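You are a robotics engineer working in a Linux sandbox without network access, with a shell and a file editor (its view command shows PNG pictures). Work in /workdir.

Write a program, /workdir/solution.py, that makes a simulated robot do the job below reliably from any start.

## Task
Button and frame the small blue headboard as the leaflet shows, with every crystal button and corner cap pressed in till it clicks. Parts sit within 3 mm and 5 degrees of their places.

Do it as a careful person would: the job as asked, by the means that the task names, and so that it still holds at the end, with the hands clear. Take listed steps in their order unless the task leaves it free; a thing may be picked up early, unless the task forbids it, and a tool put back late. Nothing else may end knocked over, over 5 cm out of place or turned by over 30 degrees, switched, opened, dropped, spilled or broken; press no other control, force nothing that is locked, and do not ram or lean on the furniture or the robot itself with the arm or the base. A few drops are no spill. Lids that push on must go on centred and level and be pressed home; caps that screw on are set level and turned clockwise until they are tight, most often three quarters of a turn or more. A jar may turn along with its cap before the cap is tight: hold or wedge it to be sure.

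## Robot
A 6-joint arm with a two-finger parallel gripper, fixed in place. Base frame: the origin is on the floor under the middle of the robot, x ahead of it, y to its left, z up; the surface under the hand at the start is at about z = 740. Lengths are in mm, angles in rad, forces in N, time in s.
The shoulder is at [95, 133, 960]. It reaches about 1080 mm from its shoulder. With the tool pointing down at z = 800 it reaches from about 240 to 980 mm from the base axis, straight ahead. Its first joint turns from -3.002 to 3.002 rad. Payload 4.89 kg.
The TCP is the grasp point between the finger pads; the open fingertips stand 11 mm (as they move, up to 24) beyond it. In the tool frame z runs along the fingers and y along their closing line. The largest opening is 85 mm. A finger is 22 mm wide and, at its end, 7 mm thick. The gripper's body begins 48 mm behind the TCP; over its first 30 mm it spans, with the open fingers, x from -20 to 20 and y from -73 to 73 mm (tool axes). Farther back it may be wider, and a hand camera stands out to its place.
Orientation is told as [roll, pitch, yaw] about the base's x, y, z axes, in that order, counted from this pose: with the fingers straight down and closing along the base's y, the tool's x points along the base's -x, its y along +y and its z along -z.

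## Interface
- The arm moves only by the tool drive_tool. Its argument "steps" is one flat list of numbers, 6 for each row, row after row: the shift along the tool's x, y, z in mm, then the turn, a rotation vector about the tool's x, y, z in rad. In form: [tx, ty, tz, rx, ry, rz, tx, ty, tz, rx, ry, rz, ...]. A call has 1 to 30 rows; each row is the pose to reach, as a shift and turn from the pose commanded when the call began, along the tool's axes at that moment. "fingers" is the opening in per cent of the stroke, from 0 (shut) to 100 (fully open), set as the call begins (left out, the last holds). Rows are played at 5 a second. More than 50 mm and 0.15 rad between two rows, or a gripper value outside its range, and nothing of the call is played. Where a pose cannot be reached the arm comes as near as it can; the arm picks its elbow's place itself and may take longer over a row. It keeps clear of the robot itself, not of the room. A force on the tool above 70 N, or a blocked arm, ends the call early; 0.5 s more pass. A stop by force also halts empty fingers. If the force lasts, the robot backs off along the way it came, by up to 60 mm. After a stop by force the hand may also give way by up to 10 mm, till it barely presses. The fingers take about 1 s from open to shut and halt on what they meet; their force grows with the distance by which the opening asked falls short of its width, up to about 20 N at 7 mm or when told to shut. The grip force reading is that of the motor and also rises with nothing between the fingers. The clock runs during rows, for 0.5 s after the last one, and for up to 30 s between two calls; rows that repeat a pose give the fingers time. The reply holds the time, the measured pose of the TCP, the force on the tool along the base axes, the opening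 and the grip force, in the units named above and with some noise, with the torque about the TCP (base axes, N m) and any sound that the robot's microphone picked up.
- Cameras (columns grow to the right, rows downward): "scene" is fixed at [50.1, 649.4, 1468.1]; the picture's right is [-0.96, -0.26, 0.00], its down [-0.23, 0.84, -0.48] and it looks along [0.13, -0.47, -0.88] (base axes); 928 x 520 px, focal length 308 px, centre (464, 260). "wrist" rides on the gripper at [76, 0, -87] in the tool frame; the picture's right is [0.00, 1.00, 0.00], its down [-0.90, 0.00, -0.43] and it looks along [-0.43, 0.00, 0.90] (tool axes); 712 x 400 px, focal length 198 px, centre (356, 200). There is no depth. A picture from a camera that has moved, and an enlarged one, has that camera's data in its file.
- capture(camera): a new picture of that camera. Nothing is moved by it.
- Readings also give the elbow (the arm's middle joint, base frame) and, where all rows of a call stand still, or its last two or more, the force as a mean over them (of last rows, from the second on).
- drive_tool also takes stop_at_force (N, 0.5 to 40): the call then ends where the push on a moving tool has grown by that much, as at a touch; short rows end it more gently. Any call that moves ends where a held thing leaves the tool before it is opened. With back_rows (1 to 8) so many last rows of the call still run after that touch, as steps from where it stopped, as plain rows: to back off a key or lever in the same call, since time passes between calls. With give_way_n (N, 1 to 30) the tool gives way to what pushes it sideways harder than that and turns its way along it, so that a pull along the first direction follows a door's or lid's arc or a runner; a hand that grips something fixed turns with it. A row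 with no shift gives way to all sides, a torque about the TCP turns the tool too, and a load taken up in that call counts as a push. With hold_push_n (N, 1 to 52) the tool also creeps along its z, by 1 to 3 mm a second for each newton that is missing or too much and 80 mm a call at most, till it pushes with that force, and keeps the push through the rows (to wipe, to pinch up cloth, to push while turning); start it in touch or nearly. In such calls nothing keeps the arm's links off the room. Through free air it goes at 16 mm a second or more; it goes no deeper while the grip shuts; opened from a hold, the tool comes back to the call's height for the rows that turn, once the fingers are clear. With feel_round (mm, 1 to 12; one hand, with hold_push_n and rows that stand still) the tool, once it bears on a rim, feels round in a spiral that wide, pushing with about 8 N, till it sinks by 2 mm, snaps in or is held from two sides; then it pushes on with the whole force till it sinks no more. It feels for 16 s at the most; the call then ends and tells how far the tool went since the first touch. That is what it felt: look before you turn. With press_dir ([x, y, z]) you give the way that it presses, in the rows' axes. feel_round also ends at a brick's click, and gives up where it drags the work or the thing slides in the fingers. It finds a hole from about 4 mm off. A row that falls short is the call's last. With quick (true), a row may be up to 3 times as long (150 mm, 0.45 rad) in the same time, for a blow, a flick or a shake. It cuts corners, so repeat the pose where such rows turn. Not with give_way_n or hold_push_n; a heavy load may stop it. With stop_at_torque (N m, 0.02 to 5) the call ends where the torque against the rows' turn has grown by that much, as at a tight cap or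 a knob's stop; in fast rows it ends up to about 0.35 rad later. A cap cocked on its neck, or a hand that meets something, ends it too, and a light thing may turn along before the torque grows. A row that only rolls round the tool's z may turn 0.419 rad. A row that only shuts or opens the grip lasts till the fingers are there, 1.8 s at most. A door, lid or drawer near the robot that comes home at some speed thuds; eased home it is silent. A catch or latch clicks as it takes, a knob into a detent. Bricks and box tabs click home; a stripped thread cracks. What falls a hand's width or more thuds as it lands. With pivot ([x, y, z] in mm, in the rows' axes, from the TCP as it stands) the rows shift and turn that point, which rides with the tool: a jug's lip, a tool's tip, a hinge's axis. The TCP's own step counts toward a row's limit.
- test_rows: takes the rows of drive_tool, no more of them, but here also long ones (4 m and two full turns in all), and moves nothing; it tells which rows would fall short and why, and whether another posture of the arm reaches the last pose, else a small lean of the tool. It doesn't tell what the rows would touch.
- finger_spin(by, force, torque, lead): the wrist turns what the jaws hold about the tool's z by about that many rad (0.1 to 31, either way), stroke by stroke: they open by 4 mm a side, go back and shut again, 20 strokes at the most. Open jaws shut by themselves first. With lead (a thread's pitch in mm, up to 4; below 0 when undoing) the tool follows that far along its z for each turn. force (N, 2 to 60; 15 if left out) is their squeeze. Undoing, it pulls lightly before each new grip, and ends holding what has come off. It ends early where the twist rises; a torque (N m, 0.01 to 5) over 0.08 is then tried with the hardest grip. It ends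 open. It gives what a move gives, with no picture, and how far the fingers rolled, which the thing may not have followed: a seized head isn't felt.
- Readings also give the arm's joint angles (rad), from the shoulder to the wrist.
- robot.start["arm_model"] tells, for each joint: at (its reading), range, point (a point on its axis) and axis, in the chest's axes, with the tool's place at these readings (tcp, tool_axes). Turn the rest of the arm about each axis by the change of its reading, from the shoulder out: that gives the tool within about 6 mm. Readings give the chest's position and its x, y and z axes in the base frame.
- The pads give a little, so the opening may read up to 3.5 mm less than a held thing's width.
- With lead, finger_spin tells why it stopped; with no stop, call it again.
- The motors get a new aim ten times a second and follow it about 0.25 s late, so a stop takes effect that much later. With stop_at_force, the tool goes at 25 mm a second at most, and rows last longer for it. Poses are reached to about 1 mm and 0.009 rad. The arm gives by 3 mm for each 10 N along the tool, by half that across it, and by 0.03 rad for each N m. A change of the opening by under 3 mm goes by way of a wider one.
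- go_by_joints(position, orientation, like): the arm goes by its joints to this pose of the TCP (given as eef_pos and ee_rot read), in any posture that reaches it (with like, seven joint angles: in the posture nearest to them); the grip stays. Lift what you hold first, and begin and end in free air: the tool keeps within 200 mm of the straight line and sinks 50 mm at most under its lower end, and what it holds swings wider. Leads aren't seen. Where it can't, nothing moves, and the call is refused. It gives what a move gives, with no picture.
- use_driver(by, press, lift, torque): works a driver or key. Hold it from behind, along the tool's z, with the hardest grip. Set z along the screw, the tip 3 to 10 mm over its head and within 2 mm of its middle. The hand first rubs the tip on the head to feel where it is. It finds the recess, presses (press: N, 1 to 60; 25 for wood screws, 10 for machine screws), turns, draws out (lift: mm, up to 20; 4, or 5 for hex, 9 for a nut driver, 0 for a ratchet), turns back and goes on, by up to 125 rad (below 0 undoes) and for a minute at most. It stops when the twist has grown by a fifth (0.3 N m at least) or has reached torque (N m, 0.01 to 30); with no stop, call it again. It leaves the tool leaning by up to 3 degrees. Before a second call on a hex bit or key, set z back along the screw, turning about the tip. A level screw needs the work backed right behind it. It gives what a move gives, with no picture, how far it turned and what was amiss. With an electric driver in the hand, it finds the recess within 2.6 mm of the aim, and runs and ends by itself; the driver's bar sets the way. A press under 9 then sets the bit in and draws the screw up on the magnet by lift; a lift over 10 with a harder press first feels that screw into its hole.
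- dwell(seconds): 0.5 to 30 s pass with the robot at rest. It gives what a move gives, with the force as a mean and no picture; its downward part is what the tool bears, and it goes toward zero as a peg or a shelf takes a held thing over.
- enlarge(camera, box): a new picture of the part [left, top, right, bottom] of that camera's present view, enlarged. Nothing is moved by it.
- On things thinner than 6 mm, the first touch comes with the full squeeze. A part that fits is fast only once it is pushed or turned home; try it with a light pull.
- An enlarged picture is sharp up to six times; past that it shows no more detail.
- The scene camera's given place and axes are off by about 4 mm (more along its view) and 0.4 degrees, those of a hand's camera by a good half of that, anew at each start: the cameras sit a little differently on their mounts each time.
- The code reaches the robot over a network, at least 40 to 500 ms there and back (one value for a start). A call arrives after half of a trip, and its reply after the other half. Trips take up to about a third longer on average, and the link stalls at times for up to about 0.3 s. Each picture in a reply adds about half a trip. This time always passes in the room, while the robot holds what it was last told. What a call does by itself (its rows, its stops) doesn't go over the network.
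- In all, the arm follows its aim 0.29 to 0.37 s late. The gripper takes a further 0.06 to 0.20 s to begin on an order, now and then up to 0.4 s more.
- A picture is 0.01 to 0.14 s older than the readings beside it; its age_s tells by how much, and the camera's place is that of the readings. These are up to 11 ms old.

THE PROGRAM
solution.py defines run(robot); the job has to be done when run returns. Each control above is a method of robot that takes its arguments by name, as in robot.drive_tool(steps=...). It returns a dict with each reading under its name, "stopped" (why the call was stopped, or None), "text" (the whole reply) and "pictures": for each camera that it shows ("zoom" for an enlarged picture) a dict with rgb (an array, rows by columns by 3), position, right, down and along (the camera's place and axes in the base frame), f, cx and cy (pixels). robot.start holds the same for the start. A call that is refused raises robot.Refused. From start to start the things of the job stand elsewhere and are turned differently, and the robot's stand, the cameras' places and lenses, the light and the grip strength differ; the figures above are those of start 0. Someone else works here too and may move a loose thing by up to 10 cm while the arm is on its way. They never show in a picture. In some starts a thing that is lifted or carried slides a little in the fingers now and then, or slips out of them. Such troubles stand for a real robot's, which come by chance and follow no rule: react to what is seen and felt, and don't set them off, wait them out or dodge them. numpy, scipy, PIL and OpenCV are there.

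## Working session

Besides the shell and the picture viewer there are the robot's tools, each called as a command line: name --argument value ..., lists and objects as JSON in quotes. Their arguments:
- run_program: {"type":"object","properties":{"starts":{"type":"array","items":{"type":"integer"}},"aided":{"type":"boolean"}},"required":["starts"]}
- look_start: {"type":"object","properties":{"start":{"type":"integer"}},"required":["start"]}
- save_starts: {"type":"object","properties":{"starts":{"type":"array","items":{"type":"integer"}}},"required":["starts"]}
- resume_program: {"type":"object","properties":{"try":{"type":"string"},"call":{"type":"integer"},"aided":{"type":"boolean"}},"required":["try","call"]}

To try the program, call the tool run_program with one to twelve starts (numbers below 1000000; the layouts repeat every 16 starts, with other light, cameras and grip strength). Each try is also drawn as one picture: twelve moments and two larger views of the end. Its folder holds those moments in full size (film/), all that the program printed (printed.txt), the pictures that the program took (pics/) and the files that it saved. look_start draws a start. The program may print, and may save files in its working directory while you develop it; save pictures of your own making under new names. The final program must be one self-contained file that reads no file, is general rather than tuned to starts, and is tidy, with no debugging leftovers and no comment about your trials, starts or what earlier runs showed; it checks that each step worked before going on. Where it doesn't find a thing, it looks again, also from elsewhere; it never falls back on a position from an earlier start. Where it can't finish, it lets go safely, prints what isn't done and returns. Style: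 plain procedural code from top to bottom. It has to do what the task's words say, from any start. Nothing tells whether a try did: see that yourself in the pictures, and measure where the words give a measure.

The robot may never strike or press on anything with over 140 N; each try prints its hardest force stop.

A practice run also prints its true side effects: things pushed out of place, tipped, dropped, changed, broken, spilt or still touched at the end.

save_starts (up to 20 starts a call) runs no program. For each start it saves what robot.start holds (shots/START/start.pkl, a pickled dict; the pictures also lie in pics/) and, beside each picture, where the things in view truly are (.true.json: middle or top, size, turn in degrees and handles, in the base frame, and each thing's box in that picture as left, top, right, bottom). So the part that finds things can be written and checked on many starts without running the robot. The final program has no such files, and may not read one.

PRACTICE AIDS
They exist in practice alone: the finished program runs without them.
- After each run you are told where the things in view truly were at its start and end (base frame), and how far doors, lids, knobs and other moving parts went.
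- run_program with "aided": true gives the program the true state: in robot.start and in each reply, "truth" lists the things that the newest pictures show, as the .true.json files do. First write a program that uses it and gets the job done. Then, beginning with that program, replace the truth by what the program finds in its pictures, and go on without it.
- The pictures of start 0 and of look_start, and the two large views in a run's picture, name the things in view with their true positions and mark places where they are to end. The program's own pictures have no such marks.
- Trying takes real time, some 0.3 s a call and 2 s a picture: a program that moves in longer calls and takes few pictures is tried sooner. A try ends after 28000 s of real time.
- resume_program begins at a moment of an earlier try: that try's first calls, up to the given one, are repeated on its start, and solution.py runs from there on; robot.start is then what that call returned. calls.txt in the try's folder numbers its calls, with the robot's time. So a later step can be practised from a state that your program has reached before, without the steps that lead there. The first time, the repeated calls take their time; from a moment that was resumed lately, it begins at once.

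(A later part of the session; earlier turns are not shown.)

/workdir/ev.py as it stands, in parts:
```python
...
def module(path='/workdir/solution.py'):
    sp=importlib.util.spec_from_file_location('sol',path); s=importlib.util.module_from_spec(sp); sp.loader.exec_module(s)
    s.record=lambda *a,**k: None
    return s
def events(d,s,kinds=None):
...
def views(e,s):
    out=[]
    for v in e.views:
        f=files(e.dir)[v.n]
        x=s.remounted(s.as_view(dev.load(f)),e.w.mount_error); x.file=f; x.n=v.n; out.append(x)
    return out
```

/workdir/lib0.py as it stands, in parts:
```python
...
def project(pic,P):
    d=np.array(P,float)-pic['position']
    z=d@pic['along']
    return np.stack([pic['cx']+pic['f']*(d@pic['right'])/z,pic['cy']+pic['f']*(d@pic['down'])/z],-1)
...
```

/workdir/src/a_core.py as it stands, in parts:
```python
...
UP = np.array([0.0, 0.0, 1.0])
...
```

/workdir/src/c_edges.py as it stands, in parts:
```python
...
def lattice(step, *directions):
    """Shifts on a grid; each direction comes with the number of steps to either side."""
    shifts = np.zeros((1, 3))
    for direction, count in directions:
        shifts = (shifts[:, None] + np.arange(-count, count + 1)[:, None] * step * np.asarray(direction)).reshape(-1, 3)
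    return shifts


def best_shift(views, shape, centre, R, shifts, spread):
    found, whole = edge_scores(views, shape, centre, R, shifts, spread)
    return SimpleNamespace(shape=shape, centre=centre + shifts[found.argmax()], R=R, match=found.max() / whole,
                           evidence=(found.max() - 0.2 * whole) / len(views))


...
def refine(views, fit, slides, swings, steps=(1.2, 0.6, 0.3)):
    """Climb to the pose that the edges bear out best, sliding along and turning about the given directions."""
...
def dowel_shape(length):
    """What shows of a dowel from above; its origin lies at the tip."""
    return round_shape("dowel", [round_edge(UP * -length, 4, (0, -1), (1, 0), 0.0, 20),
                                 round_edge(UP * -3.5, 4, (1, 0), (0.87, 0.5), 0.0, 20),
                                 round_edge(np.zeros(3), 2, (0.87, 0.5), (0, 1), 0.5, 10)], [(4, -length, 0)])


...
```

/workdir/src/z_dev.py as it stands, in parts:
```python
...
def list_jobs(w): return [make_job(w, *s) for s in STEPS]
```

```bash
cd /workdir; for d in runs/034_start3 runs/034_start128; do echo $d; awk '/JOB 12/{f=1} f' $d/printed.txt | cut -c1-170 | head -150; done
```

```text
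runs/034_start3
JOB 12 short rail 863.1
FAULT place shifted
 look 652 [286.  34.] sho [286  34] t0 m0.91
  grasp ('direct', 'lean 0 T 0 open 40 room 7.5')
  hover 1.0 [0. 0. 0.]
  down [ 0.   0.  -0.5] [-0.3  0.2 -0.4] False
  grip 28.3 [-0.5 -1.2 -0.3]
    sink 17.4 [ 0.2  0.6 17.4] [-0.9 -0.1  1.3]
  insert (0, 0) height 20.4 stop 3.0 [-0.9 -0.1  1.3] True False lean 0.0
    sink 17.3 [ 0.4 -0.2 17.2] [ 0.1  1.1 -0.2]
  insert (1.3, 0) height 20.1 stop 3.0 [ 0.1  1.1 -0.2] True False lean 0.0
    sink 17.1 [ 0.2  0.5 17. ] [1.  0.  1.3]
  insert (-1.3, 0) height 19.9 stop 3.0 [1.  0.  1.3] True False lean 0.0
  lay [-319. -124.] tilt 0.0 lean 0.0 drop 0.0
  laid [ 0.2 -0.3  0.6] [-0.8  1.  -0.7] True
  aim dowel 0.8 [ 3.6 -4.2  0. ]
  aim dowel 0.78 [ 3.8 -4.4  0. ]
 look 708 [234. -83.] sho [234 -83] t0 m0.90
  grasp ('direct', 'lean 0 T 0 open 40 room 13.9')
  hover 1.0 [-0.   0.2  0. ]
  down [-0.1 -0.6 -0.1] [ 0.6 -0.8 -0.3] False
  grip 28.2 [ 1.   0.2 -0.8]
  insert (0, 0) height 4.0 stop 4.0 [-2.7  2.  -0.4] False False lean 0.0
  press 8 height 0.0 [ 0.9  0.2 -0.9] True False
JOB 13 short rail 990.2
 look 745 [-295. -130.] sho [-294 -130] t0 m0.95
  grasp ('direct', 'lean 0 T 0 open 40 room 13.9')
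  hover 1.0 [0. 0. 0.]
  down [0.1 0.2 0.2] [-0.4 -0.4  1. ] False
  grip 27.9 [0.1 0.  1.1]
    sink 13.4 [ 0.1  0.  13.3] [-0.5  0.1  0.4]
solution.py:1509: RuntimeWarning: invalid value encountered in arccos
  note('  insert', nudge, 'height', height.round(1), 'stop', plan.stop, w.force, bool(w.reply['stopped']), w.clicked, 'lean', np.degrees(np.arccos(-R[2,2])).round()) #DBG
  insert (0, 0) height 17.3 stop 4.0 [-0.5  0.1  0.4] True False lean nan
    sink 14.2 [-0.5 -0.6 13.5] [-1.7 -3.9  0.1]
  insert (1.3, 0) height 17.5 stop 4.0 [-1.7 -3.9  0.1] True False lean nan
  insert (-1.3, 0) height 4.2 stop 4.0 [-0.8  3.5  2. ] False False lean nan
FAULT press skipped once
  aim dowel 0.82 [ 0.1 -0.7  0. ]
  aim dowel 0.77 [ 0.  -0.7  0. ]
  bar [157. -14.] 0.73 ('short rail', (0.87))
SURVEY call 815 table [-595. -230.] [595. 365.] holder [-336.   39.] leaflet [ -2. 216.]
   hints [array([-247.,  318.]), array([233., 345.])]
    sho [157  -1] t0 m0.87 g0.00 b0.00 f0.00
    cap [   7 -182] t0 m1.03 g0.26 b0.00 f0.00
    cap [-190 -184] t0 m1.00 g0.24 b0.00 f0.00
    cap [-205  -97] t0 m1.00 g0.29 b0.00 f0.00
    cap [-133  155] t0 m0.99 g0.24 b0.00 f0.00
 look 821 [157.  -1.] sho [157  -1] t3 m0.97
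  fallen in
  press 8 height -0.2 [0.2 0.1 0.1] True False
JOB 14 cap 1135.4
 look 832 [   7. -182.] cap [   8 -182] t0 m1.11
  grasp ('direct', 'lean 0 T 0 open 34 room 3.8')
  hover 0.97 [-0.4  0.3 -0.2]
  down [ 0.3 -0.3 -0. ] [-0.5 -0.7  0.7] False
  grip 21.5 [-0.4 -0.3 -0.6]
  hold 850 0.85 [-0.  -1.3  0.1] [0. 0. 0.] [-154 -111] t0 m0.85
  insert (0, 0) height 0.9 stop 0.0 [-0.9  1.3  2.3] False False lean nan
  seated 0.97 [ 0.7 -0.7  2. ]
  press 14 height -0.1 [-0.3 -0.4  1.5] True True
FAULT press result hidden True
  aim dowel 0.59 [ 2.9 -2.8  0. ]
SURVEY call 899 table [-595. -230.] [595. 365.] holder [-336.   40.] leaflet [ -2. 216.]
   hints [array([242., 300.]), array([-247.,  302.])]
    cap [-191 -184] t0 m1.03 g0.26 b0.00 f0.00
    cap [-133  155] t0 m1.02 g0.20 b0.00 f0.00
    cap [-205  -97] t0 m0.99 g0.26 b0.00 f0.00
    clbut [ 598 -242] t70 m0.32 g0.06 b0.00 f0.00
 look 903 [-191. -184.] cap [-190 -184] t0 m1.09
  grasp ('direct', 'lean 0 T 0 open 34 room 4.8')
  hover 0.96 [-0.2  0.  -0.1]
  down [ 0.   0.5 -1. ] [-0.5 -0.6  0.1] False
  grip 21.5 [0.4 0.4 0.2]
  hold? 0.75 0.85
  hold 922 0.75 [ 0.   0.  -1.3] [0. 0. 0.] [-151 -109] t0 m0.75
    sink 18.0 [-1.4 -0.2 18.2] [1.1 0.  1.3]
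  insert (0, 0) height 18.2 stop 0.0 [1.1 0.  1.3] True False lean 0.0
  hold? 0.63 0.83
  hold 931 0.83 [-2.  -0.1  2.3] [-7.   0.   0.4] [-149 -111] t7 m0.83
    sink 16.0 [-0.5 -0.1 15.9] [ 1.4 -0.1  1. ]
  insert (0, 0) height 15.8 stop 0.0 [ 1.4 -0.1  1. ] True False lean 7.0
  hold 940 0.81 [-0.  -0.2 -0.3] [0. 0. 0.] [-152 -111] t0 m0.81
    sink 16.4 [-0.4 -0.1 16.4] [1.1 0.6 1. ]
  insert ((1.8), (0.0)) height 16.4 stop 0.0 [1.1 0.6 1. ] True False lean 7.0
  hold 949 0.79 [-0.   0.2  0. ] [0. 0. 0.] [-152 -112] t0 m0.79
    sink 16.0 [-1.   0.5 16. ] [0.6 0.  0.4]
  insert ((0.5562305898749055), (1.7119017293312764)) height 15.9 stop 0.0 [0.6 0.  0.4] True False lean 7.0
  hold 958 0.79 [ 0.  -0.4  0.1] [0. 0. 0.] [-152 -112] t0 m0.79
    sink 16.3 [-0.9 -0.1 16.4] [ 0.9 -0.1  0.8]
  insert ((-1.4562305898749053), (1.0580134541264519)) height 16.4 stop 0.0 [ 0.9 -0.1  0.8] True False lean 7.0
  hold 967 0.77 [-0.  -0.  -0.1] [0. 0. 0.] [-152 -111] t0 m0.77
    sink 16.4 [ 0.7 -0.3 16.4] [-0.1  0.   1.6]
  insert ((-1.4562305898749057), (-1.0580134541264514)) height 16.3 stop 0.0 [-0.1  0.   1.6] True False lean 7.0
  hold 976 0.78 [ 0.  -0.6  0.3] [0. 0. 0.] [-151 -111] t0 m0.78
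    sink 15.8 [ 0.4 -0.4 16.1] [-0.1 -0.1  1. ]
  insert ((0.556230589874905), (-1.7119017293312766)) height 16.1 stop 0.0 [-0.1 -0.1  1. ] True False lean 7.0
  lay [ 282. -107.] tilt 0.0 lean 7.0 drop 0.0
  laid [ 0.6 -0.7  1.3] [0.  0.6 0. ] False
  aim dowel 0.63 [-0.4  0.1  0. ]
 look 997 [-133.  155.] cap [-132  155] t0 m1.13
  grasp ('direct', 'lean 0 T 0 open 34 room 4.3')
  hover 0.97 [0. 0. 0.]
  down [ 0.3 -0.1  0.6] [0.6 0.2 0.9] False
  grip 21.7 [ 0.  -0.6 -0.1]
  hold? 0.74 0.85
  hold 1014 0.74 [-0.  -0.1 -2.1] [0. 0. 0.] [-154 -112] t0 m0.74
    sink 17.9 [ 0.1 -0.6 18. ] [0.7 0.1 1.9]
  insert (0, 0) height 18.0 stop 0.0 [0.7 0.1 1.9] True False lean 0.0
  hold? 0.67 0.88
  hold 1023 0.88 [-2.4 -0.1  2.8] [-5.9  0.   0.3] [-150 -111] t5 m0.88
    sink 15.7 [-0.1 -1.1 15.8] [-1.3 -0.2  1.3]
  insert (0, 0) height 15.7 stop 0.0 [-1.3 -0.2  1.3] True False lean 6.0
  hold 1032 0.85 [-0.  -0.2 -0.1] [0. 0. 0.] [-153 -112] t0 m0.85
    sink 16.1 [-0.  -0.4 16.1] [-0.4  0.4  1. ]
  insert ((1.8), (0.0)) height 16.1 stop 0.0 [-0.4  0.4  1. ] True False lean 6.0
  hold 1041 0.82 [ 0.  -0.1  0.3] [0. 0. 0.] [-153 -112] t0 m0.82
    sink 15.5 [-0.1 -0.2 15.5] [0.5 1.  1.3]
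  insert ((0.5562305898749055), (1.7119017293312764)) height 15.5 stop 0.0 [0.5 1.  1.3] True False lean 6.0
  hold 1050 0.84 [ 0.  -0.1  0.4] [0. 0. 0.] [-153 -111] t0 m0.84
    sink 15.7 [ 0.2 -0.1 15.7] [-0.5 -0.7  1.3]
  insert ((-1.4562305898749053), (1.0580134541264519)) height 15.6 stop 0.0 [-0.5 -0.7  1.3] True False lean 6.0
  hold 1059 0.83 [-0.1 -0.3 -0.6] [0. 0. 0.] [-152 -112] t0 m0.83
    sink 16.3 [ 0.2  0.1 16.3] [ 0.3 -0.5  1.3]
  insert ((-1.4562305898749057), (-1.0580134541264514)) height 16.2 stop 0.0 [ 0.3 -0.5  1.3] True False lean 6.0
  hold 1068 0.85 [ 0.  -0.5  0.3] [0. 0. 0.] [-153 -111] t0 m0.85
    sink 15.7 [ 0.2  0.1 15.7] [0.7 0.2 0.9]
  insert ((0.556230589874905), (-1.7119017293312766)) height 15.7 stop 0.0 [0.7 0.2 0.9] True False lean 6.0
  lay [-299. -131.] tilt 0.0 lean 6.0 drop 0.0
  laid [-0.1  0.6  0.5] [ 0.9  0.  -0.1] False
  aim dowel 0.6 [-0.1 -0.1  0. ]
 look 1089 [-205.  -97.] cap [-205  -97] t0 m1.10
  grasp ('direct', 'lean 0 T 0 open 34 room 4.3')
  hover 0.97 [-0.2  0.5 -0.1]
  down [-0.5 -0.2 -0.4] [0.3 0.2 0.3] False
  grip 21.5 [-0.4 -0.7  0.5]
  hold 1108 0.81 [-0.   0.  -0.3] [0. 0. 0.] [-151 -112] t0 m0.81
    sink 17.1 [-0.8 -1.2 17.1] [ 0.4 -0.3  1.3]
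  insert (0, 0) height 17.1 stop 0.0 [ 0.4 -0.3  1.3] True False lean 0.0
  hold 1117 0.75 [-0.  -0.1 -1. ] [0. 0. 0.] [-153 -112] t0 m0.75
    sink 17.7 [-0.3 -0.3 17.8] [-0.1  0.9  0.9]
  insert (0, 0) height 17.8 stop 0.0 [-0.1  0.9  0.9] True False lean 0.0
  hold? 0.73 0.84
  hold 1126 0.73 [ 0.  -0.3  0.6] [0. 0. 0.] [-153 -112] t0 m0.73
    sink 16.5 [ 0.2 -0.7 16.5] [-0.6 -0.3  1.4]
  insert ((1.8), (0.0)) height 16.5 stop 0.0 [-0.6 -0.3  1.4] True False lean 0.0
  hold? 0.65 0.81
  hold 1135 0.81 [-0.5 -0.   0.8] [-12.9   0.    1.5] [-152 -112] t12 m0.81
    sink 16.9 [-2.   0.3 16.7] [-0.3 -0.9  1. ]
  insert ((0.5562305898749055), (1.7119017293312764)) height 16.7 stop 0.0 [-0.3 -0.9  1. ] True False lean 13.0
runs/034_start128
JOB 12 short rail 1138.3
FAULT place shifted
 look 755 [279.   6.] sho [279   6] t0 m0.90
  grasp ('direct', 'lean 0 T 0 open 40 room 13.9')
  hover 1.0 [0. 0. 0.]
  down [ 0.2  0.5 -0.5] [-1.  -0.4 -0.5] False
  grip 27.8 [-0.7  0.2  0.4]
    sink 20.2 [ 0.1 -0.  20.2] [-0.4  0.6  0.7]
  insert (0, 0) height 23.2 stop 3.0 [-0.4  0.6  0.7] True False lean 1.0
    sink 20.3 [ 0.4  0.3 20.3] [ 0.2  0.5 -0.1]
  insert (1.3, 0) height 23.3 stop 3.0 [ 0.2  0.5 -0.1] True False lean 1.0
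    sink 20.4 [ 1.   0.6 20.4] [-0.5  0.1  0.2]
  insert (-1.3, 0) height 23.4 stop 3.0 [-0.5  0.1  0.2] True False lean 1.0
  lay [-275.  230.] tilt 0.0 lean 1.0 drop 0.0
  laid [0.6 1.  3.9] [ 0.1 -1.3  0.1] True
  aim dowel 0.8 [ 2.8 -3.8  0. ]
  aim dowel 0.81 [ 2.7 -3.4  0. ]
 look 810 [  26. -188.] sho [  26 -188] t0 m0.91
  grasp ('direct', 'lean 0 T 0 open 40 room 13.9')
  hover 0.95 [0. 0. 0.]
  down [-0.8 -0.   0.7] [-0.2 -0.5 -0.2] False
  grip 28.1 [ 0.6 -0.4  0.6]
  insert (0, 0) height 5.2 stop 5.0 [ 2.1 -1.5  0.7] False False lean 0.0
  press 8 height -0.8 [ 0.7 -0.8  0.5] True False
JOB 13 short rail 1269.4
 look 848 [-275.  231.] sho [-277  231] t0 m0.97
  grasp ('direct', 'lean 0 T 0 open 40 room 13.9')
  hover 1.0 [0. 0. 0.]
  down [-0.7  0.7 -0.8] [-0.3 -0.5  0.4] False
  grip 27.9 [-0.4  0.1 -0.6]
  insert (0, 0) height 3.5 stop 3.0 [-0.5  0.1 -0.2] False False lean 0.0
FAULT press skipped once
  aim dowel 0.73 [-0.3 -0.1  0. ]
  aim dowel 0.72 [-1.2  0.7  0. ]
  bar [157. -10.] 0.76 ('short rail', (0.89))
SURVEY call 911 table [-595. -230.] [595. 360.] holder [-337.   52.] leaflet [ 45. 198.]
   hints [array([-195.,  298.]), array([300., 272.])]
    sho [155   0] t0 m0.89 g0.00 b0.00 f0.00
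    cap [-425  -72] t0 m1.03 g0.30 b0.00 f0.00
    cap [-194 -193] t0 m1.02 g0.27 b0.00 f0.00
    cap [-465 -188] t0 m1.02 g0.24 b0.00 f0.00
    cap [-330 -138] t0 m1.02 g0.28 b0.00 f0.00
 look 917 [155.  -0.] sho [154  -1] t3 m0.95
  fallen in
  press 8 height -0.9 [0.3 0.8 0.2] True False
JOB 14 cap 1404.7
 look 925 [-425.  -72.] cap [-425  -72] t0 m1.12
  grasp ('direct', 'lean 0 T 0 open 34 room 3.9')
  hover 0.97 [-0.5 -0.  -0.2]
  down [0.  0.6 0.7] [ 0.7 -0.3 -0.1] False
  grip 21.7 [-1.2  0.1 -0.5]
  hold 944 0.86 [-0.   0.6  0.4] [0. 0. 0.] [-157 -113] t0 m0.86
  insert (0, 0) height 0.8 stop 0.0 [1.4 0.3 0.2] True False lean 0.0
  seated 0.94 [-0.3  0.5 -0.4]
  press 14 height -0.7 [0.1 0.5 1.3] True True
FAULT press result hidden True
  aim dowel 0.6 [ 1.1 -2.5  0. ]
SURVEY call 996 table [-595. -230.] [595. 360.] holder [-337.   51.] leaflet [ 45. 198.]
   hints [array([-463., -182.]), array([-192., -185.]), array([298., 267.]), array([-180.,  312.]), array([345., 340.])]
    cap [-329 -139] t0 m1.02 g0.27 b0.00 f0.00
 look 1000 [-329. -139.] cap [-329 -139] t0 m1.12
  grasp ('direct', 'lean 0 T 0 open 34 room 3.9')
  hover 0.97 [-0.2 -0.  -0.1]
  down [-0.  -0.3  0.4] [0.7 0.1 0.4] False
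  grip 21.5 [-1.4  0.3 -0.4]
  hold 1019 0.84 [ 0.  -0.7  0.1] [0. 0. 0.] [-155 -113] t0 m0.84
    sink 16.3 [ 0.1  0.3 16.3] [-0.1 -0.3  1.5]
  insert (0, 0) height 16.3 stop 0.0 [-0.1 -0.3  1.5] True False lean 0.0
  hold 1028 0.79 [-0.  -0.5 -0.6] [0. 0. 0.] [-154 -113] t0 m0.79
    sink 16.5 [-0.1 -0.1 16.5] [-0.3 -0.1  0.2]
  insert (0, 0) height 16.5 stop 0.0 [-0.3 -0.1  0.2] True False lean 0.0
  hold? 0.79 0.89
  hold 1037 0.79 [ 0.  -0.6  0.4] [0. 0. 0.] [-153 -113] t0 m0.79
    sink 15.7 [-0.3 -0.5 15.7] [0.5 0.4 1.8]
  insert ((1.8), (0.0)) height 15.7 stop 0.0 [0.5 0.4 1.8] True False lean 0.0
  hold? 0.68 0.89
  hold 1046 0.89 [-0.5 -0.4 -0. ] [-8.   0.   0.6] [-153 -113] t8 m0.89
    sink 15.6 [-0.7 -0.2 15.5] [-0.9 -0.9  0.4]
  insert ((0.5562305898749055), (1.7119017293312764)) height 15.5 stop 0.0 [-0.9 -0.9  0.4] True False lean 8.0
  hold 1055 0.83 [ 0.  -0.7 -0. ] [0. 0. 0.] [-153 -113] t0 m0.83
    sink 15.7 [ 0.2  0.1 15.7] [0.3 0.3 1.2]
  insert ((-1.4562305898749053), (1.0580134541264519)) height 15.7 stop 0.0 [0.3 0.3 1.2] True False lean 8.0
  hold 1064 0.82 [-0.  -0.7 -0.1] [0. 0. 0.] [-153 -114] t0 m0.82
    sink 15.9 [-1.3 -0.  15.9] [ 0.5 -1.2  0.8]
  insert ((-1.4562305898749057), (-1.0580134541264514)) height 15.9 stop 0.0 [ 0.5 -1.2  0.8] True False lean 8.0
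  hold 1073 0.83 [-0.  -0.5 -0. ] [0. 0. 0.] [-154 -112] t0 m0.83
    sink 15.7 [-0.6  0.  15.7] [-0.7 -0.8 -0.6]
  insert ((0.556230589874905), (-1.7119017293312766)) height 15.7 stop 0.0 [-0.7 -0.8 -0.6] True False lean 8.0
  lay [ 283. -108.] tilt 0.0 lean 8.0 drop 0.0
  laid [ 0.3 -0.9  0.8] [-0.9 -0.4 -0.8] False
  aim dowel 0.63 [0.1 0.3 0. ]
 look 1094 [ 286. -111.] cap [ 284 -111] t0 m1.14
  grasp ('direct', 'lean 0 T 0 open 34 room 4.4')
  hover 0.94 [ 0.5 -0.2  0.2]
  down [ 0.4 -0.4  0.2] [-0.2 -0.7  0.4] False
  grip 21.8 [ 0.1  0.2 -0.1]
  hold? 0.66 0.8
  hold 1113 0.8 [-1.7  1.3 -0.1] [-2.  0.  0.] [-154 -113] t1 m0.80
    sink 16.3 [-0.1 -0.1 16.3] [ 0.4 -0.7  0.3]
  insert (0, 0) height 16.3 stop 0.0 [ 0.4 -0.7  0.3] True False lean 2.0
  hold? 0.73 0.85
  hold 1122 0.73 [-0.   0.9 -1.2] [0. 0. 0.] [-154 -113] t0 m0.73
    sink 17.5 [-0.1  0.  17.5] [-1.3  0.4  1.4]
  insert (0, 0) height 17.5 stop 0.0 [-1.3  0.4  1.4] True False lean 2.0
  hold? 0.76 0.84
  hold 1131 0.76 [0.  1.2 0.3] [0. 0. 0.] [-155 -112] t0 m0.76
    sink 16.4 [-0.7 -0.7 16.6] [ 0.6 -1.2  1.5]
  insert ((1.8), (0.0)) height 16.6 stop 0.0 [ 0.6 -1.2  1.5] True False lean 2.0
  hold? 0.69 0.83
  hold 1140 0.83 [-0.2  1.3  0.2] [ 8.  -0.   0.3] [-154 -112] t8 m0.83
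    sink 16.4 [-1.2  0.1 16.3] [ 0.   0.5 -0.2]
  insert ((0.5562305898749055), (1.7119017293312764)) height 16.3 stop 0.0 [ 0.   0.5 -0.2] True False lean 6.0
  hold 1149 0.76 [ 0.1  1.5 -0.9] [0. 0. 0.] [-154 -113] t0 m0.76
    sink 17.1 [-0.7 -0.1 17. ] [0.6 0.  0.5]
  insert ((-1.4562305898749053), (1.0580134541264519)) height 17.0 stop 0.0 [0.6 0.  0.5] True False lean 6.0
  hold 1159 0.78 [ 0.   0.7 -0.3] [0. 0. 0.] [-153 -113] t0 m0.78
    sink 16.8 [-1.  -0.3 16.9] [0.4 0.5 0.8]
  insert ((-1.4562305898749057), (-1.0580134541264514)) height 16.9 stop 0.0 [0.4 0.5 0.8] True False lean 6.0
  hold 1169 0.77 [ 0.1 -0.2 -0.7] [0. 0. 0.] [-155 -111] t0 m0.77
    sink 16.3 [-2.1 -0.3 16.2] [ 0.  -0.2  0.5]
  insert ((0.556230589874905), (-1.7119017293312766)) height 17.2 stop 1.0 [ 0.  -0.2  0.5] True False lean 6.0
  lay [ 285. -110.] tilt 0.0 lean 6.0 drop 1.0
  laid [-0.1  0.3  0.6] [ 0.   0.2 -0.1] False
  aim dowel 0.63 [-0.4  0.1  0. ]
 look 1187 [ 285. -110.] cap [ 284 -111] t0 m1.10
  grasp ('direct', 'lean 0 T 0 open 34 room 3.9')
  hover 0.97 [-0.2  0.  -0.1]
  down [ 0.4 -1.  -0. ] [ 0.3 -0.7  0.1] False
  grip 21.7 [ 0.5  0.2 -0.4]
  hold 1206 0.75 [-0.   0.7  0.3] [0. 0. 0.] [-155 -112] t0 m0.75
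    sink 16.3 [-0.7  0.  16.4] [-0.4 -0.8  1.1]
  insert (0, 0) height 16.4 stop 0.0 [-0.4 -0.8  1.1] True False lean 0.0
  hold? 0.65 0.77
  hold 1215 0.77 [-0.6  1.2 -0.5] [0.1 0.  0. ] [-154 -112] t0 m0.77
    sink 16.3 [-0.3  0.2 16.3] [-0.5  0.1  2.4]
  insert (0, 0) height 16.3 stop 0.0 [-0.5  0.1  2.4] True False lean 0.0
  hold 1224 0.73 [-0.   1.   0.1] [0. 0. 0.] [-155 -111] t0 m0.73
    sink 16.6 [-0.4 -0.6 16.5] [ 0.2 -0.5  1.4]
  insert ((1.8), (0.0)) height 16.5 stop 0.0 [ 0.2 -0.5  1.4] True False lean 0.0
  hold 1233 0.73 [-0.   1.2  0.1] [0. 0. 0.] [-155 -112] t0 m0.73
    sink 15.7 [ 0.1  0.3 15.7] [0.1 0.1 0.8]
  insert ((0.5562305898749055), (1.7119017293312764)) height 15.7 stop 0.0 [0.1 0.1 0.8] True False lean 0.0
  hold 1242 0.75 [0.  1.5 0. ] [0. 0. 0.] [-155 -112] t0 m0.75
    sink 15.8 [-0.6 -0.4 15.9] [ 0.4 -0.1  1.2]
  insert ((-1.4562305898749053), (1.0580134541264519)) height 15.9 stop 0.0 [ 0.4 -0.1  1.2] True False lean 0.0
  hold 1251 0.74 [ 0.   1.1 -0. ] [0. 0. 0.] [-155 -113] t0 m0.74
    sink 15.3 [-0.5  0.3 15.4] [1.1 0.2 0.8]
  insert ((-1.4562305898749057), (-1.0580134541264514)) height 15.4 stop 0.0 [1.1 0.2 0.8] True False lean 0.0
  hold 1260 0.82 [ 0.   1.2 -0.3] [0. 0. 0.] [-155 -112] t0 m0.82
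    sink 15.7 [ 0.1 -0.  15.7] [-0.1 -0.1  1.3]
```

```bash
cd /workdir && cat ev.py lg.py; grep -n "SLIP\|HEARD\|STOP\|Not fin\|JOB 1[4-9]\|NOT ARR" runs/034_start3/printed.txt runs/034_start128/printed.txt | cut -c1-220; cat src/c_edges.py
```

```text
import pickle, glob, numpy as np, dev, importlib.util, os
from types import SimpleNamespace
def module(path='/workdir/solution.py'):
    sp=importlib.util.spec_from_file_location('sol',path); s=importlib.util.module_from_spec(sp); sp.loader.exec_module(s)
    s.record=lambda *a,**k: None
    return s
def events(d,s,kinds=None):
    class U(pickle.Unpickler):
        def persistent_load(self,p):
            return getattr(s,p[1]) if p[0]=='shape' else SimpleNamespace(n=p[1],truth=p[2])
    f=open(d+'/events.pkl','rb')
    while True:
        try: e=U(f).load()
        except EOFError: return
        if kinds and e['kind'] not in kinds: continue
        e=SimpleNamespace(**e); e.dir=d; e.w.robot=SimpleNamespace(n=e.n)
        e.truth={}
        for v in e.views:
            for t in v.truth or []: e.truth[(t['name'],tuple(np.round(t['centre'])))]=t
        e.truth=list(e.truth.values())
        yield e
import functools
OFFSETS={"014":450,"015":450,"016":450,"017":450,"023":510,"027":571,"031":1064}
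@functools.cache
def files(d):
    calls=[int(l.split()[0]) for l in open(d+'/calls.txt') if l.split()[-1] in ('enlarge','capture')]
    fs=sorted([f for f in glob.glob(d+'/pics/*.png') if not os.path.basename(f).startswith('000_')],key=lambda f:int(os.path.basename(f).split('_')[0]))
    calls=calls[len(calls)-len(fs):]; k=[int(l.split()[0]) for l in open(d+"/calls.txt")]
    if os.path.basename(d)[:3] in OFFSETS: calls=[c-OFFSETS[os.path.basename(d)[:3]] for c in calls]
    return dict(zip(calls,fs))
def views(e,s):
    out=[]
    for v in e.views:
        f=files(e.dir)[v.n]
        x=s.remounted(s.as_view(dev.load(f)),e.w.mount_error); x.file=f; x.n=v.n; out.append(x)
    return out
import sys,re
# print only jobs that did not go the plain way
for d in sys.argv[1:]:
    print('=====',d)
    t=open(d+'/printed.txt').read().replace('.'*3000,'').replace(' '*3000,'')
    jobs=re.split(r'(?m)^(?=JOB)',t)
    def short(j):
        out=[]
        for l in j.split('\n'):
            if re.match(r'    \S+ \[.* g\d',l):
                if not ('WRONG' in l or ('FALSE' in l and not re.search(r'cap .* m(0\.[89]|1)',l))): continue
                l=re.sub(r' f0.00','',l)
            if l.startswith('  down') and 'False' in l: continue
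            if l.startswith('  hover') and float(l.split()[1])>0.5: continue
            if l.startswith('  seated') and float(l.split()[1])>0.7: continue
            if l.startswith('  press') and re.search(r'height -?0\.',l) and l.endswith('True True'): continue
            l=re.sub(r' +',' ',l).replace('[ ','[')
            if l.startswith(' grip'): l=l.split('[')[0]
            if l.strip(): out.append(l[:170])
        return '\n'.join(out)
    print(short(jobs[0][jobs[0].find('SURVEY'):]))
    for j in jobs[1:]:
        n=lambda k: len(re.findall(k,j))
        if n('  grasp')>1 or n('  insert')!=1 or n('  press')!=1 or n('SURVEY|WRONG|SLIP|HEARD|STOP|travel|NOT |Not fin')or n('sink')>1 or n(r'  down.*True'): print(short(j))
runs/034_start3/printed.txt:255:JOB 14 cap 1135.4
runs/034_start3/printed.txt:364:   HEARD ['heard: thud']
runs/034_start3/printed.txt:365:   STOP 1171 stopped in row 10: the held thing left the tool; the commanded pose is now the measured one
runs/034_start3/printed.txt:366:NOT ARRIVED [ 30.1 -25.9  -0.3] stopped in row 10: the held thing left the tool; the commanded pose is now the measured one [0.922, 0.407, 0.0, 2.04, 2.485, 1.799, 1.433]
runs/034_start3/printed.txt:367:SLIPPED cap [315. 469. 817.] 0.0 stopped in row 10: the held thing left the tool; the commanded pose is now the measured one
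runs/034_start3/printed.txt:564:Not finished: no cap could be fitted. Still to fit: 4 x cap
runs/034_start128/printed.txt:274:JOB 14 cap 1404.7
runs/034_start128/printed.txt:584:Not finished: no cap could be fitted. Still to fit: 4 x cap


# ---------------------------------------------------------------- fitting shapes to the edges in pictures
# A shape is a table of edge pieces: place, direction times length, the normals of the two faces that meet there,
# and how plainly it shows as a crease (0: only where it is the outline).

def straight_edge(start, end, face, other_face, crease=1.0, spacing=6.0):
    start, end = np.array(start, float), np.array(end, float)
    count = int(np.ceil(np.linalg.norm(end - start) / spacing))
    piece = (end - start) / count
    faces = unit(np.array([face, other_face], float)).ravel()
    return np.array([np.r_[start + piece * (k + 0.5), piece, faces, crease] for k in range(count)])


def round_edge(middle, radius, face, other_face, crease=1.0, count=28):
    """A level circle; the faces' normals are given as (outward, upward)."""
    return np.array([np.r_[middle + radius * out, np.cross(UP, out) * 2 * np.pi * radius / count,
                           out * face[0] + UP * face[1], out * other_face[0] + UP * other_face[1], crease]
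                     for out in heading(np.arange(count) * 2 * np.pi / count)])


def lathe(profile, count=24):
    """Edges of a convex round body whose profile lists radius, height and crease from the bottom up."""
    profile = np.array(profile, float)
    faces = unit(np.diff(profile[:, 1::-1], axis=0) * [1, -1])
    edges = [round_edge(UP * height, radius, below, above, crease, int(np.clip(radius * 1.7, 6, 26)))
             for (radius, height, crease), below, above in zip(profile[1:-1], faces, faces[1:])]
    for low, high, face in zip(profile[1:-2], profile[2:-1], faces[1:]):
        for angle in np.arange(count) * 2 * np.pi / count:
            sides = heading([angle - np.pi / count, angle + np.pi / count]) * face[0] + UP * face[1]
            edges.append(straight_edge(heading(angle) * low[0] + UP * low[1], heading(angle) * high[0] + UP * high[1],
                                       *sides, crease=0.0, spacing=3.0))
    return np.vstack(edges)


def edge_map(view, distance, spread):
    """Edge directions (as doubled angles) weighted by how much they stand out, smeared by spread mm."""
    scale = view.f / distance
    blur, smear = round(float(np.clip(0.35 * scale, 0.7, 2.2)), 1), round(spread * scale * 2) / 2
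    cache = vars(view).setdefault("edge_maps", {})
    if (blur, 0) not in cache:
        image = np.log(view.rgb + 20)
        image = cv2.GaussianBlur(2.0 * image - image.mean(2, keepdims=True), (0, 0), blur)
        slope = (cv2.Scharr(image, -1, 1, 0) + 1j * cv2.Scharr(image, -1, 0, 1)) * (blur / 32)
        doubled = (slope ** 2).mean(2)
        strength = np.sqrt(np.abs(doubled)).astype(np.float32) + 1e-6
        field = doubled / strength / np.maximum(strength, 1.1 * cv2.GaussianBlur(strength, (0, 0), 2 * blur) + 0.02)
        cache[blur, 0] = np.dstack([field.real, field.imag]).astype(np.float32)
    if (blur, smear) not in cache:
        for old in [key for key in cache if key[1]][:-2]:
            del cache[old]
        gain = np.float32(np.hypot(1, smear / blur / 1.3))
        cache[blur, smear] = cv2.GaussianBlur(cache[blur, 0], (0, 0), smear) * gain
    return cache[blur, smear]


def visible_edges(view, shape, centre, R):
    """Camera coordinates, doubled normal angles and lengths of the edge pieces that a view shows."""
    eye = (view.position - centre) @ R
    sight = eye - shape.edges[:, :3]
    facing = [np.einsum("ij,ij->i", unit(sight), shape.edges[:, at:at + 3]) for at in (6, 9)]
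    plain = facing[0] > 0 if shape.drums else np.clip(4 * np.minimum(*facing) - 0.4, 0, 1)
    weight = np.where(facing[0] * facing[1] < 0, 1.0, plain * shape.edges[:, 12])
    if shape.brim:
        radius, height = shape.brim
        rise = (height - shape.edges[:, 2]) / np.maximum(sight[:, 2], 1e-3)
        weight *= (rise < 1e-6) | (np.hypot(*(shape.edges[:, :2].T + sight[:, :2].T * rise)) > radius)
    edges = shape.edges[weight > 0]
    local = (centre + edges[:, :3] @ R.T - view.position) @ view.axes
    along = edges[:, 3:6] @ R.T @ view.axes
    along = (along[:, :2] - local[:, :2] * along[:, 2:] / local[:, 2:]) @ [1, 1j]
    normal = -(along / (np.abs(along) + 1e-9)) ** 2
    return local, np.stack([normal.real, normal.imag], 1), np.abs(along) * weight[weight > 0]


def edge_scores(views, shape, centre, R, shifts, spread):
    """For each shift of a posed shape, the length of its edges that the views bear out, and their whole length.
    A round part must be borne out all round, so what only one direction of edges gives does not count."""
    found, whole = np.zeros(len(shifts)), 1e-6
    for view in views:
        local, normal, length = visible_edges(view, shape, centre, R)
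        inside = in_picture(view, view.centre + view.f * local[:, :2] / np.maximum(local[:, 2:], 1), 0)
        local, normal, length = local[inside].astype(np.float32), normal[inside], length[inside]
        if length.sum() > 1:
            x, y, z = map(np.add.outer, (shifts @ view.axes).T.astype(np.float32), local.T)
            scale = np.float32(view.f) / z
            columns, rows = x * scale + np.float32(view.centre[0]), y * scale + np.float32(view.centre[1])
            field = edge_map(view, 25 * np.ceil(np.linalg.norm(centre - view.position) / 25), spread)
            values = cv2.remap(field, columns, rows, cv2.INTER_LINEAR).reshape(len(shifts), -1)
            usual = length @ normal / length.sum()
            weights = np.c_[np.ones(len(normal)), (normal - usual) / (1.1 - np.hypot(*usual))] * length[:, None]
            sums = values @ (normal[:, :, None] * weights[:, None]).reshape(-1, 3).astype(np.float32)
            found += sums[:, 0] - bool(shape.drums) * 0.8 * np.hypot(sums[:, 1], sums[:, 2])
            whole += length.sum()
    return found, whole


def lattice(step, *directions):
    """Shifts on a grid; each direction comes with the number of steps to either side."""
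    shifts = np.zeros((1, 3))
    for direction, count in directions:
        shifts = (shifts[:, None] + np.arange(-count, count + 1)[:, None] * step * np.asarray(direction)).reshape(-1, 3)
    return shifts


def best_shift(views, shape, centre, R, shifts, spread):
    found, whole = edge_scores(views, shape, centre, R, shifts, spread)
    return SimpleNamespace(shape=shape, centre=centre + shifts[found.argmax()], R=R, match=found.max() / whole,
                           evidence=(found.max() - 0.2 * whole) / len(views))


def best_first(fits):
    return sorted(fits, key=lambda fit: -fit.match)


def refine(views, fit, slides, swings, steps=(1.2, 0.6, 0.3)):
    """Climb to the pose that the edges bear out best, sliding along and turning about the given directions."""
    for step in steps:
        shifts = lattice(step, *[(direction, 1) for direction in slides])
        spread = step * (step > 0.4) * 0.7
        fit = best_shift(views, fit.shape, fit.centre, fit.R, shifts, spread)
        turns = [turn(sign * 1.3 * step / fit.shape.radius * np.asarray(swing)) for swing in swings for sign in (-1, 1)]
        for _ in range(6):
            tries = [best_shift(views, fit.shape, fit.centre, T @ fit.R, shifts, spread) for T in turns + [np.eye(3)]]
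            best = max(tries, key=lambda tried: tried.evidence)
            if best.evidence < fit.evidence + 1e-3:
                break
            fit = best
    return fit


# ---------------------------------------------------------------- the parts

def round_shape(name, edges, drums, brim=None):
    """Drums are the solid pieces: radius, bottom and top. The origin lies where the fingers hold the part."""
    return SimpleNamespace(name=name, edges=np.vstack(edges), drums=drums, brim=brim,
                           radius=drums[0][0], width=2 * drums[0][0], foot=-min(drum[1] for drum in drums))


BUTTON = round_shape("button",
                     [lathe([(0, -6.5, 0), (15, -4.5, 0.8), (15, 1.5, 1.0), (10.3, 5.2, 0.5), (0, 6.5, 0)]),
                      lathe([(0, -20.5, 0), (1.1, -20.5, 1.0), (3, -17.3, 0), (3, -6.5, 0), (0, -6.5, 0)])],
                     [(15, -4.5, 1.5), (10.3, 1.5, 6.5), (3, -17.3, -4.5), (1.1, -20.5, -17.3)], brim=(15, -4.5))
CAP = round_shape("cap",
                  [lathe([(0, -8.5, 0), (10.8, -8.5, 1.0), (10.8, 1.5, 0.6),
                          (10, 4.1, 0), (7.6, 6.4, 0), (4, 8, 0), (0, 8.5, 0)]),
                   round_edge(UP * -8.5, 4.5, (0, -1), (0, -1), 2.0, 12)],
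                  [(11, -8.5, 2.5), (7, 2.5, 8.5)])
SOCKET = round_shape("socket", [round_edge(np.zeros(3), radius, (0, 1), (0, 1), 1.0, 20) for radius in (3.4, 6.3)],
                     [(6.3, 0, 0)])


def dowel_shape(length):
    """What shows of a dowel from above; its origin lies at the tip."""
    return round_shape("dowel", [round_edge(UP * -length, 4, (0, -1), (1, 0), 0.0, 20),
                                 round_edge(UP * -3.5, 4, (1, 0), (0.87, 0.5), 0.0, 20),
                                 round_edge(np.zeros(3), 2, (0.87, 0.5), (0, 1), 0.5, 10)], [(4, -length, 0)])


def depth_below(shape, axis):
    """How far a round part, or a level rail, reaches below its origin."""
    level = np.sqrt(max(0.0, 1 - axis[2] ** 2))
    if not shape.drums:
        return 14 * level + 12 * abs(axis[2])
    return max(radius * level - end * axis[2] for radius, *ends in shape.drums for end in ends)


def tipped(tilt, azimuth):
    return turn(UP * azimuth) @ turn([0.0, tilt, 0.0])


def tilt_of(R):
    return np.arccos(np.clip(R[..., 2, 2], -1, 1))
```

```bash
cd /workdir && cat > q19.py <<'E'
import ev,numpy as np,cv2,sys
s=ev.module(); UP=s.UP
tiles=[]
for d in ('runs/034_start3','runs/034_start128','runs/033_start128'):
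    c=0
    for e in ev.events(d,s,['aim']):
        k=len(e.w.fixed)
        vs=ev.views(e,s); w=e.w
        if e.job.shape is s.BUTTON:
            jobs=[e.job]
        elif e.job.shape is s.CAP: jobs=[s.list_jobs(w)[k]]
        else:
            jobs=sorted(s.list_jobs(w)[14:],key=lambda j:np.linalg.norm(s.project(vs[0],j.centre)-np.array(vs[0].rgb.shape[1::-1])/2))[:1]
        job=jobs[0]
        shifts = s.lattice(1.0, ((1, 0, 0), 4), ((0, 1, 0), 4), (UP, 6))
        fit = s.refine(vs, s.best_shift(vs, job.shape, job.centre + UP * 5, job.R, shifts, 0.7), np.eye(3), [])
        mark, height = (s.SOCKET, s.SOCKET_HEIGHT) if job.shape is s.BUTTON else (s.dowel_shape(job.entry), s.DOWEL_HEIGHT)
        place=job.centre*[1,1,0]+UP*(w.table+height)
        f2 = s.best_shift(vs, mark, place, np.eye(3), s.lattice(0.7, ((1, 0, 0), 8), ((0, 1, 0), 8)), 0.5)
        f2 = s.refine(vs, f2, np.eye(3)[:2], [], (0.5, 0.25, 0.12))
        c+=1
        if k==1 and c>3: continue
        print(d[-8:],k,e.n,'part',round(fit.match,2),round(fit.evidence,1),(fit.centre-job.centre).round(1),'bare',round(f2.match,2),round(f2.evidence,1),(f2.centre-place).round(1))
        if k in(13,14,5) and len(tiles)<40:
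            x,y=s.project(vs[0],job.centre); t=cv2.getRectSubPix(vs[0].rgb[...,::-1].astype(np.uint8).copy(),(200,200),(float(x),float(y))); tiles.append((k,t))
sel=[t for k,t in tiles if k==13][:4]+[t for k,t in tiles if k==14][::10][:2]
cv2.imwrite('o.png',np.hstack(sel))
E
python3 q19.py
```

```text
4_start3 1 149 part 0.9 105.0 [ 0.6  0.  -1.8] bare 0.24 2.7 [ 2.8 -4.2  0. ]
4_start3 1 167 part 0.93 109.7 [0.  0.  2.2] bare 0.25 3.2 [ 2.7 -3.8  0. ]
4_start3 3 320 part 0.24 5.6 [  2.4   0.1 -10. ] bare 0.99 49.8 [0.1 0.  0. ]
FAULT place shifted
FAULT place shifted
FAULT place shifted
FAULT place shifted
FAULT place shifted
FAULT place shifted
FAULT place shifted
FAULT place shifted
FAULT place shifted
FAULT place shifted
FAULT place shifted
FAULT place shifted
FAULT place shifted
FAULT place shifted
FAULT place shifted
FAULT place shifted
FAULT place shifted
FAULT place shifted
4_start3 12 700 part 0.38 15.3 [-0.7  1.  -0.3] bare 0.82 20.2 [-3.5 -4.1  0. ]
FAULT place shifted
FAULT place shifted
FAULT place shifted
FAULT place shifted
FAULT place shifted
FAULT place shifted
FAULT place shifted
FAULT place shifted
FAULT place shifted
FAULT place shifted
FAULT place shifted
FAULT place shifted
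FAULT place shifted
FAULT place shifted
FAULT place shifted
FAULT place shifted
FAULT place shifted
FAULT place shifted
4_start3 12 702 part 0.39 16.4 [-0.7  1.9 -9.7] bare 0.82 20.0 [-3.4 -4.2  0. ]
4_start3 13 779 part 0.33 9.9 [-4.  -1.7  3.8] bare 0.76 18.3 [ 0.1 -0.5  0. ]
4_start3 13 781 part 0.31 9.9 [ 2.   4.6 -6.7] bare 0.72 16.8 [ 0.1 -0.3  0. ]
4_start3 14 865 part 0.98 66.6 [ 1.  0. -4.] bare 0.59 12.7 [ 2.9 -2.8  0. ]
4_start3 14 993 part 0.99 67.3 [ 0.6  0.  -4.3] bare 0.63 14.1 [ 2.5 -2.7  0. ]
4_start3 14 1085 part 0.99 65.4 [ 0.6 -0.3 -2.8] bare 0.6 12.9 [ 2.4 -2.8  0. ]
4_start3 14 1173 part 0.99 67.3 [ 0.6 -0.4 -0.2] bare 0.61 13.4 [ 2.7 -2.8  0. ]
4_start3 14 1301 part 0.99 65.6 [ 0.3 -0.3 -1.9] bare 0.62 13.8 [ 2.4 -2.8  0. ]
4_start3 14 1396 part 0.99 67.7 [ 0.6  0.  -3. ] bare 0.62 13.7 [ 2.5 -2.6  0. ]
4_start3 14 1490 part 0.99 67.6 [ 0.7  0.  -2.5] bare 0.61 13.2 [ 2.7 -2.6  0. ]
4_start3 14 1585 part 0.99 67.3 [ 1.   0.  -2.5] bare 0.62 13.4 [ 2.8 -2.6  0. ]
4_start3 14 1674 part 0.98 64.8 [ 1.   0.  -2.8] bare 0.6 13.1 [ 2.9 -2.6  0. ]
4_start3 14 1763 part 0.99 65.4 [ 1.  0. -1.] bare 0.61 13.1 [ 2.8 -2.4  0. ]
start128 1 142 part 0.85 90.0 [ 0.  0. -1.] bare 0.23 1.7 [4.6 3.8 0. ]
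start128 1 161 part 0.81 80.0 [ 0.  -0.3 -2.5] bare 0.21 0.9 [-5.5 -5.4  0. ]
FAULT place shifted
FAULT place shifted
FAULT place shifted
FAULT place shifted
FAULT place shifted
FAULT place shifted
FAULT place shifted
FAULT place shifted
FAULT place shifted
FAULT place shifted
FAULT place shifted
FAULT place shifted
FAULT place shifted
FAULT place shifted
FAULT place shifted
FAULT place shifted
FAULT place shifted
FAULT place shifted
start128 12 802 part 0.35 13.0 [-2.   1.7  8.9] bare 0.76 18.1 [-4.4 -3.6  0. ]
FAULT place shifted
FAULT place shifted
FAULT place shifted
FAULT place shifted
FAULT place shifted
FAULT place shifted
FAULT place shifted
FAULT place shifted
FAULT place shifted
FAULT place shifted
FAULT place shifted
FAULT place shifted
FAULT place shifted
FAULT place shifted
FAULT place shifted
FAULT place shifted
FAULT place shifted
FAULT place shifted
start128 12 804 part 0.35 12.8 [-1.7  2.7 -1.3] bare 0.79 19.4 [-5.  -3.1  0. ]
start128 13 875 part 0.29 6.5 [-1.4 -4.   2.9] bare 0.71 16.6 [-0.1  0.6  0. ]
start128 13 877 part 0.31 9.4 [-0.   6.1  3.2] bare 0.71 16.8 [-0.5  0.7  0. ]
start128 14 962 part 0.99 63.5 [-0.7  0.3 -1.5] bare 0.6 12.9 [ 1.1 -2.5  0. ]
start128 14 1090 part 0.99 64.0 [-0.7  0.3 -0.6] bare 0.63 14.1 [ 1.3 -2.2  0. ]
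start128 14 1183 part 0.98 65.1 [-0.7  0.7 -3.7] bare 0.63 14.0 [ 0.9 -2.1  0. ]
start128 14 1274 part 0.99 63.7 [-0.4  0.  -0.8] bare 0.61 13.5 [ 1.3 -2.6  0. ]
start128 14 1363 part 0.99 67.7 [-0.4  0.  -4. ] bare 0.63 14.0 [ 1.4 -2.7  0. ]
start128 14 1460 part 0.99 65.9 [-0.7  0.3 -2. ] bare 0.62 13.7 [ 1.1 -2.5  0. ]
start128 14 1550 part 0.99 63.6 [-0.4  0.3 -2.8] bare 0.61 13.4 [ 1.4 -2.5  0. ]
start128 14 1643 part 0.99 63.6 [-0.3  0.3 -0.1] bare 0.63 13.9 [ 1.4 -2.5  0. ]
start128 14 1729 part 0.99 63.7 [-1.   0.6 -2.6] bare 0.64 14.4 [ 0.7 -2.4  0. ]
start128 14 1822 part 0.99 67.1 [-0.7  0.3  2.4] bare 0.62 13.5 [ 1.1 -2.1  0. ]
start128 1 141 part 0.8 78.6 [-0.3 -0.6 -4. ] bare 0.23 2.2 [-4.3 -3.6  0. ]
start128 1 286 part 0.85 85.5 [-0.3 -0.7 -1. ] bare 0.21 0.4 [ 7.1 -5.1  0. ]
start128 1 391 part 0.86 86.8 [ 0.  -0.6 -1. ] bare 0.22 1.3 [ 5.2 -2.1  0. ]
start128 2 1119 part 0.88 94.6 [ 1.  -0.3  1.7] bare 0.29 5.9 [-2.  -3.2  0. ]
start128 3 1248 part 0.86 93.5 [1.  0.3 1. ] bare 0.29 5.5 [ 6.9 -5.6  0. ]
start128 5 1360 part 0.21 1.6 [ -0.6  -2.7 -13.3] bare 0.99 50.2 [-3.2 -3.2  0. ]
```

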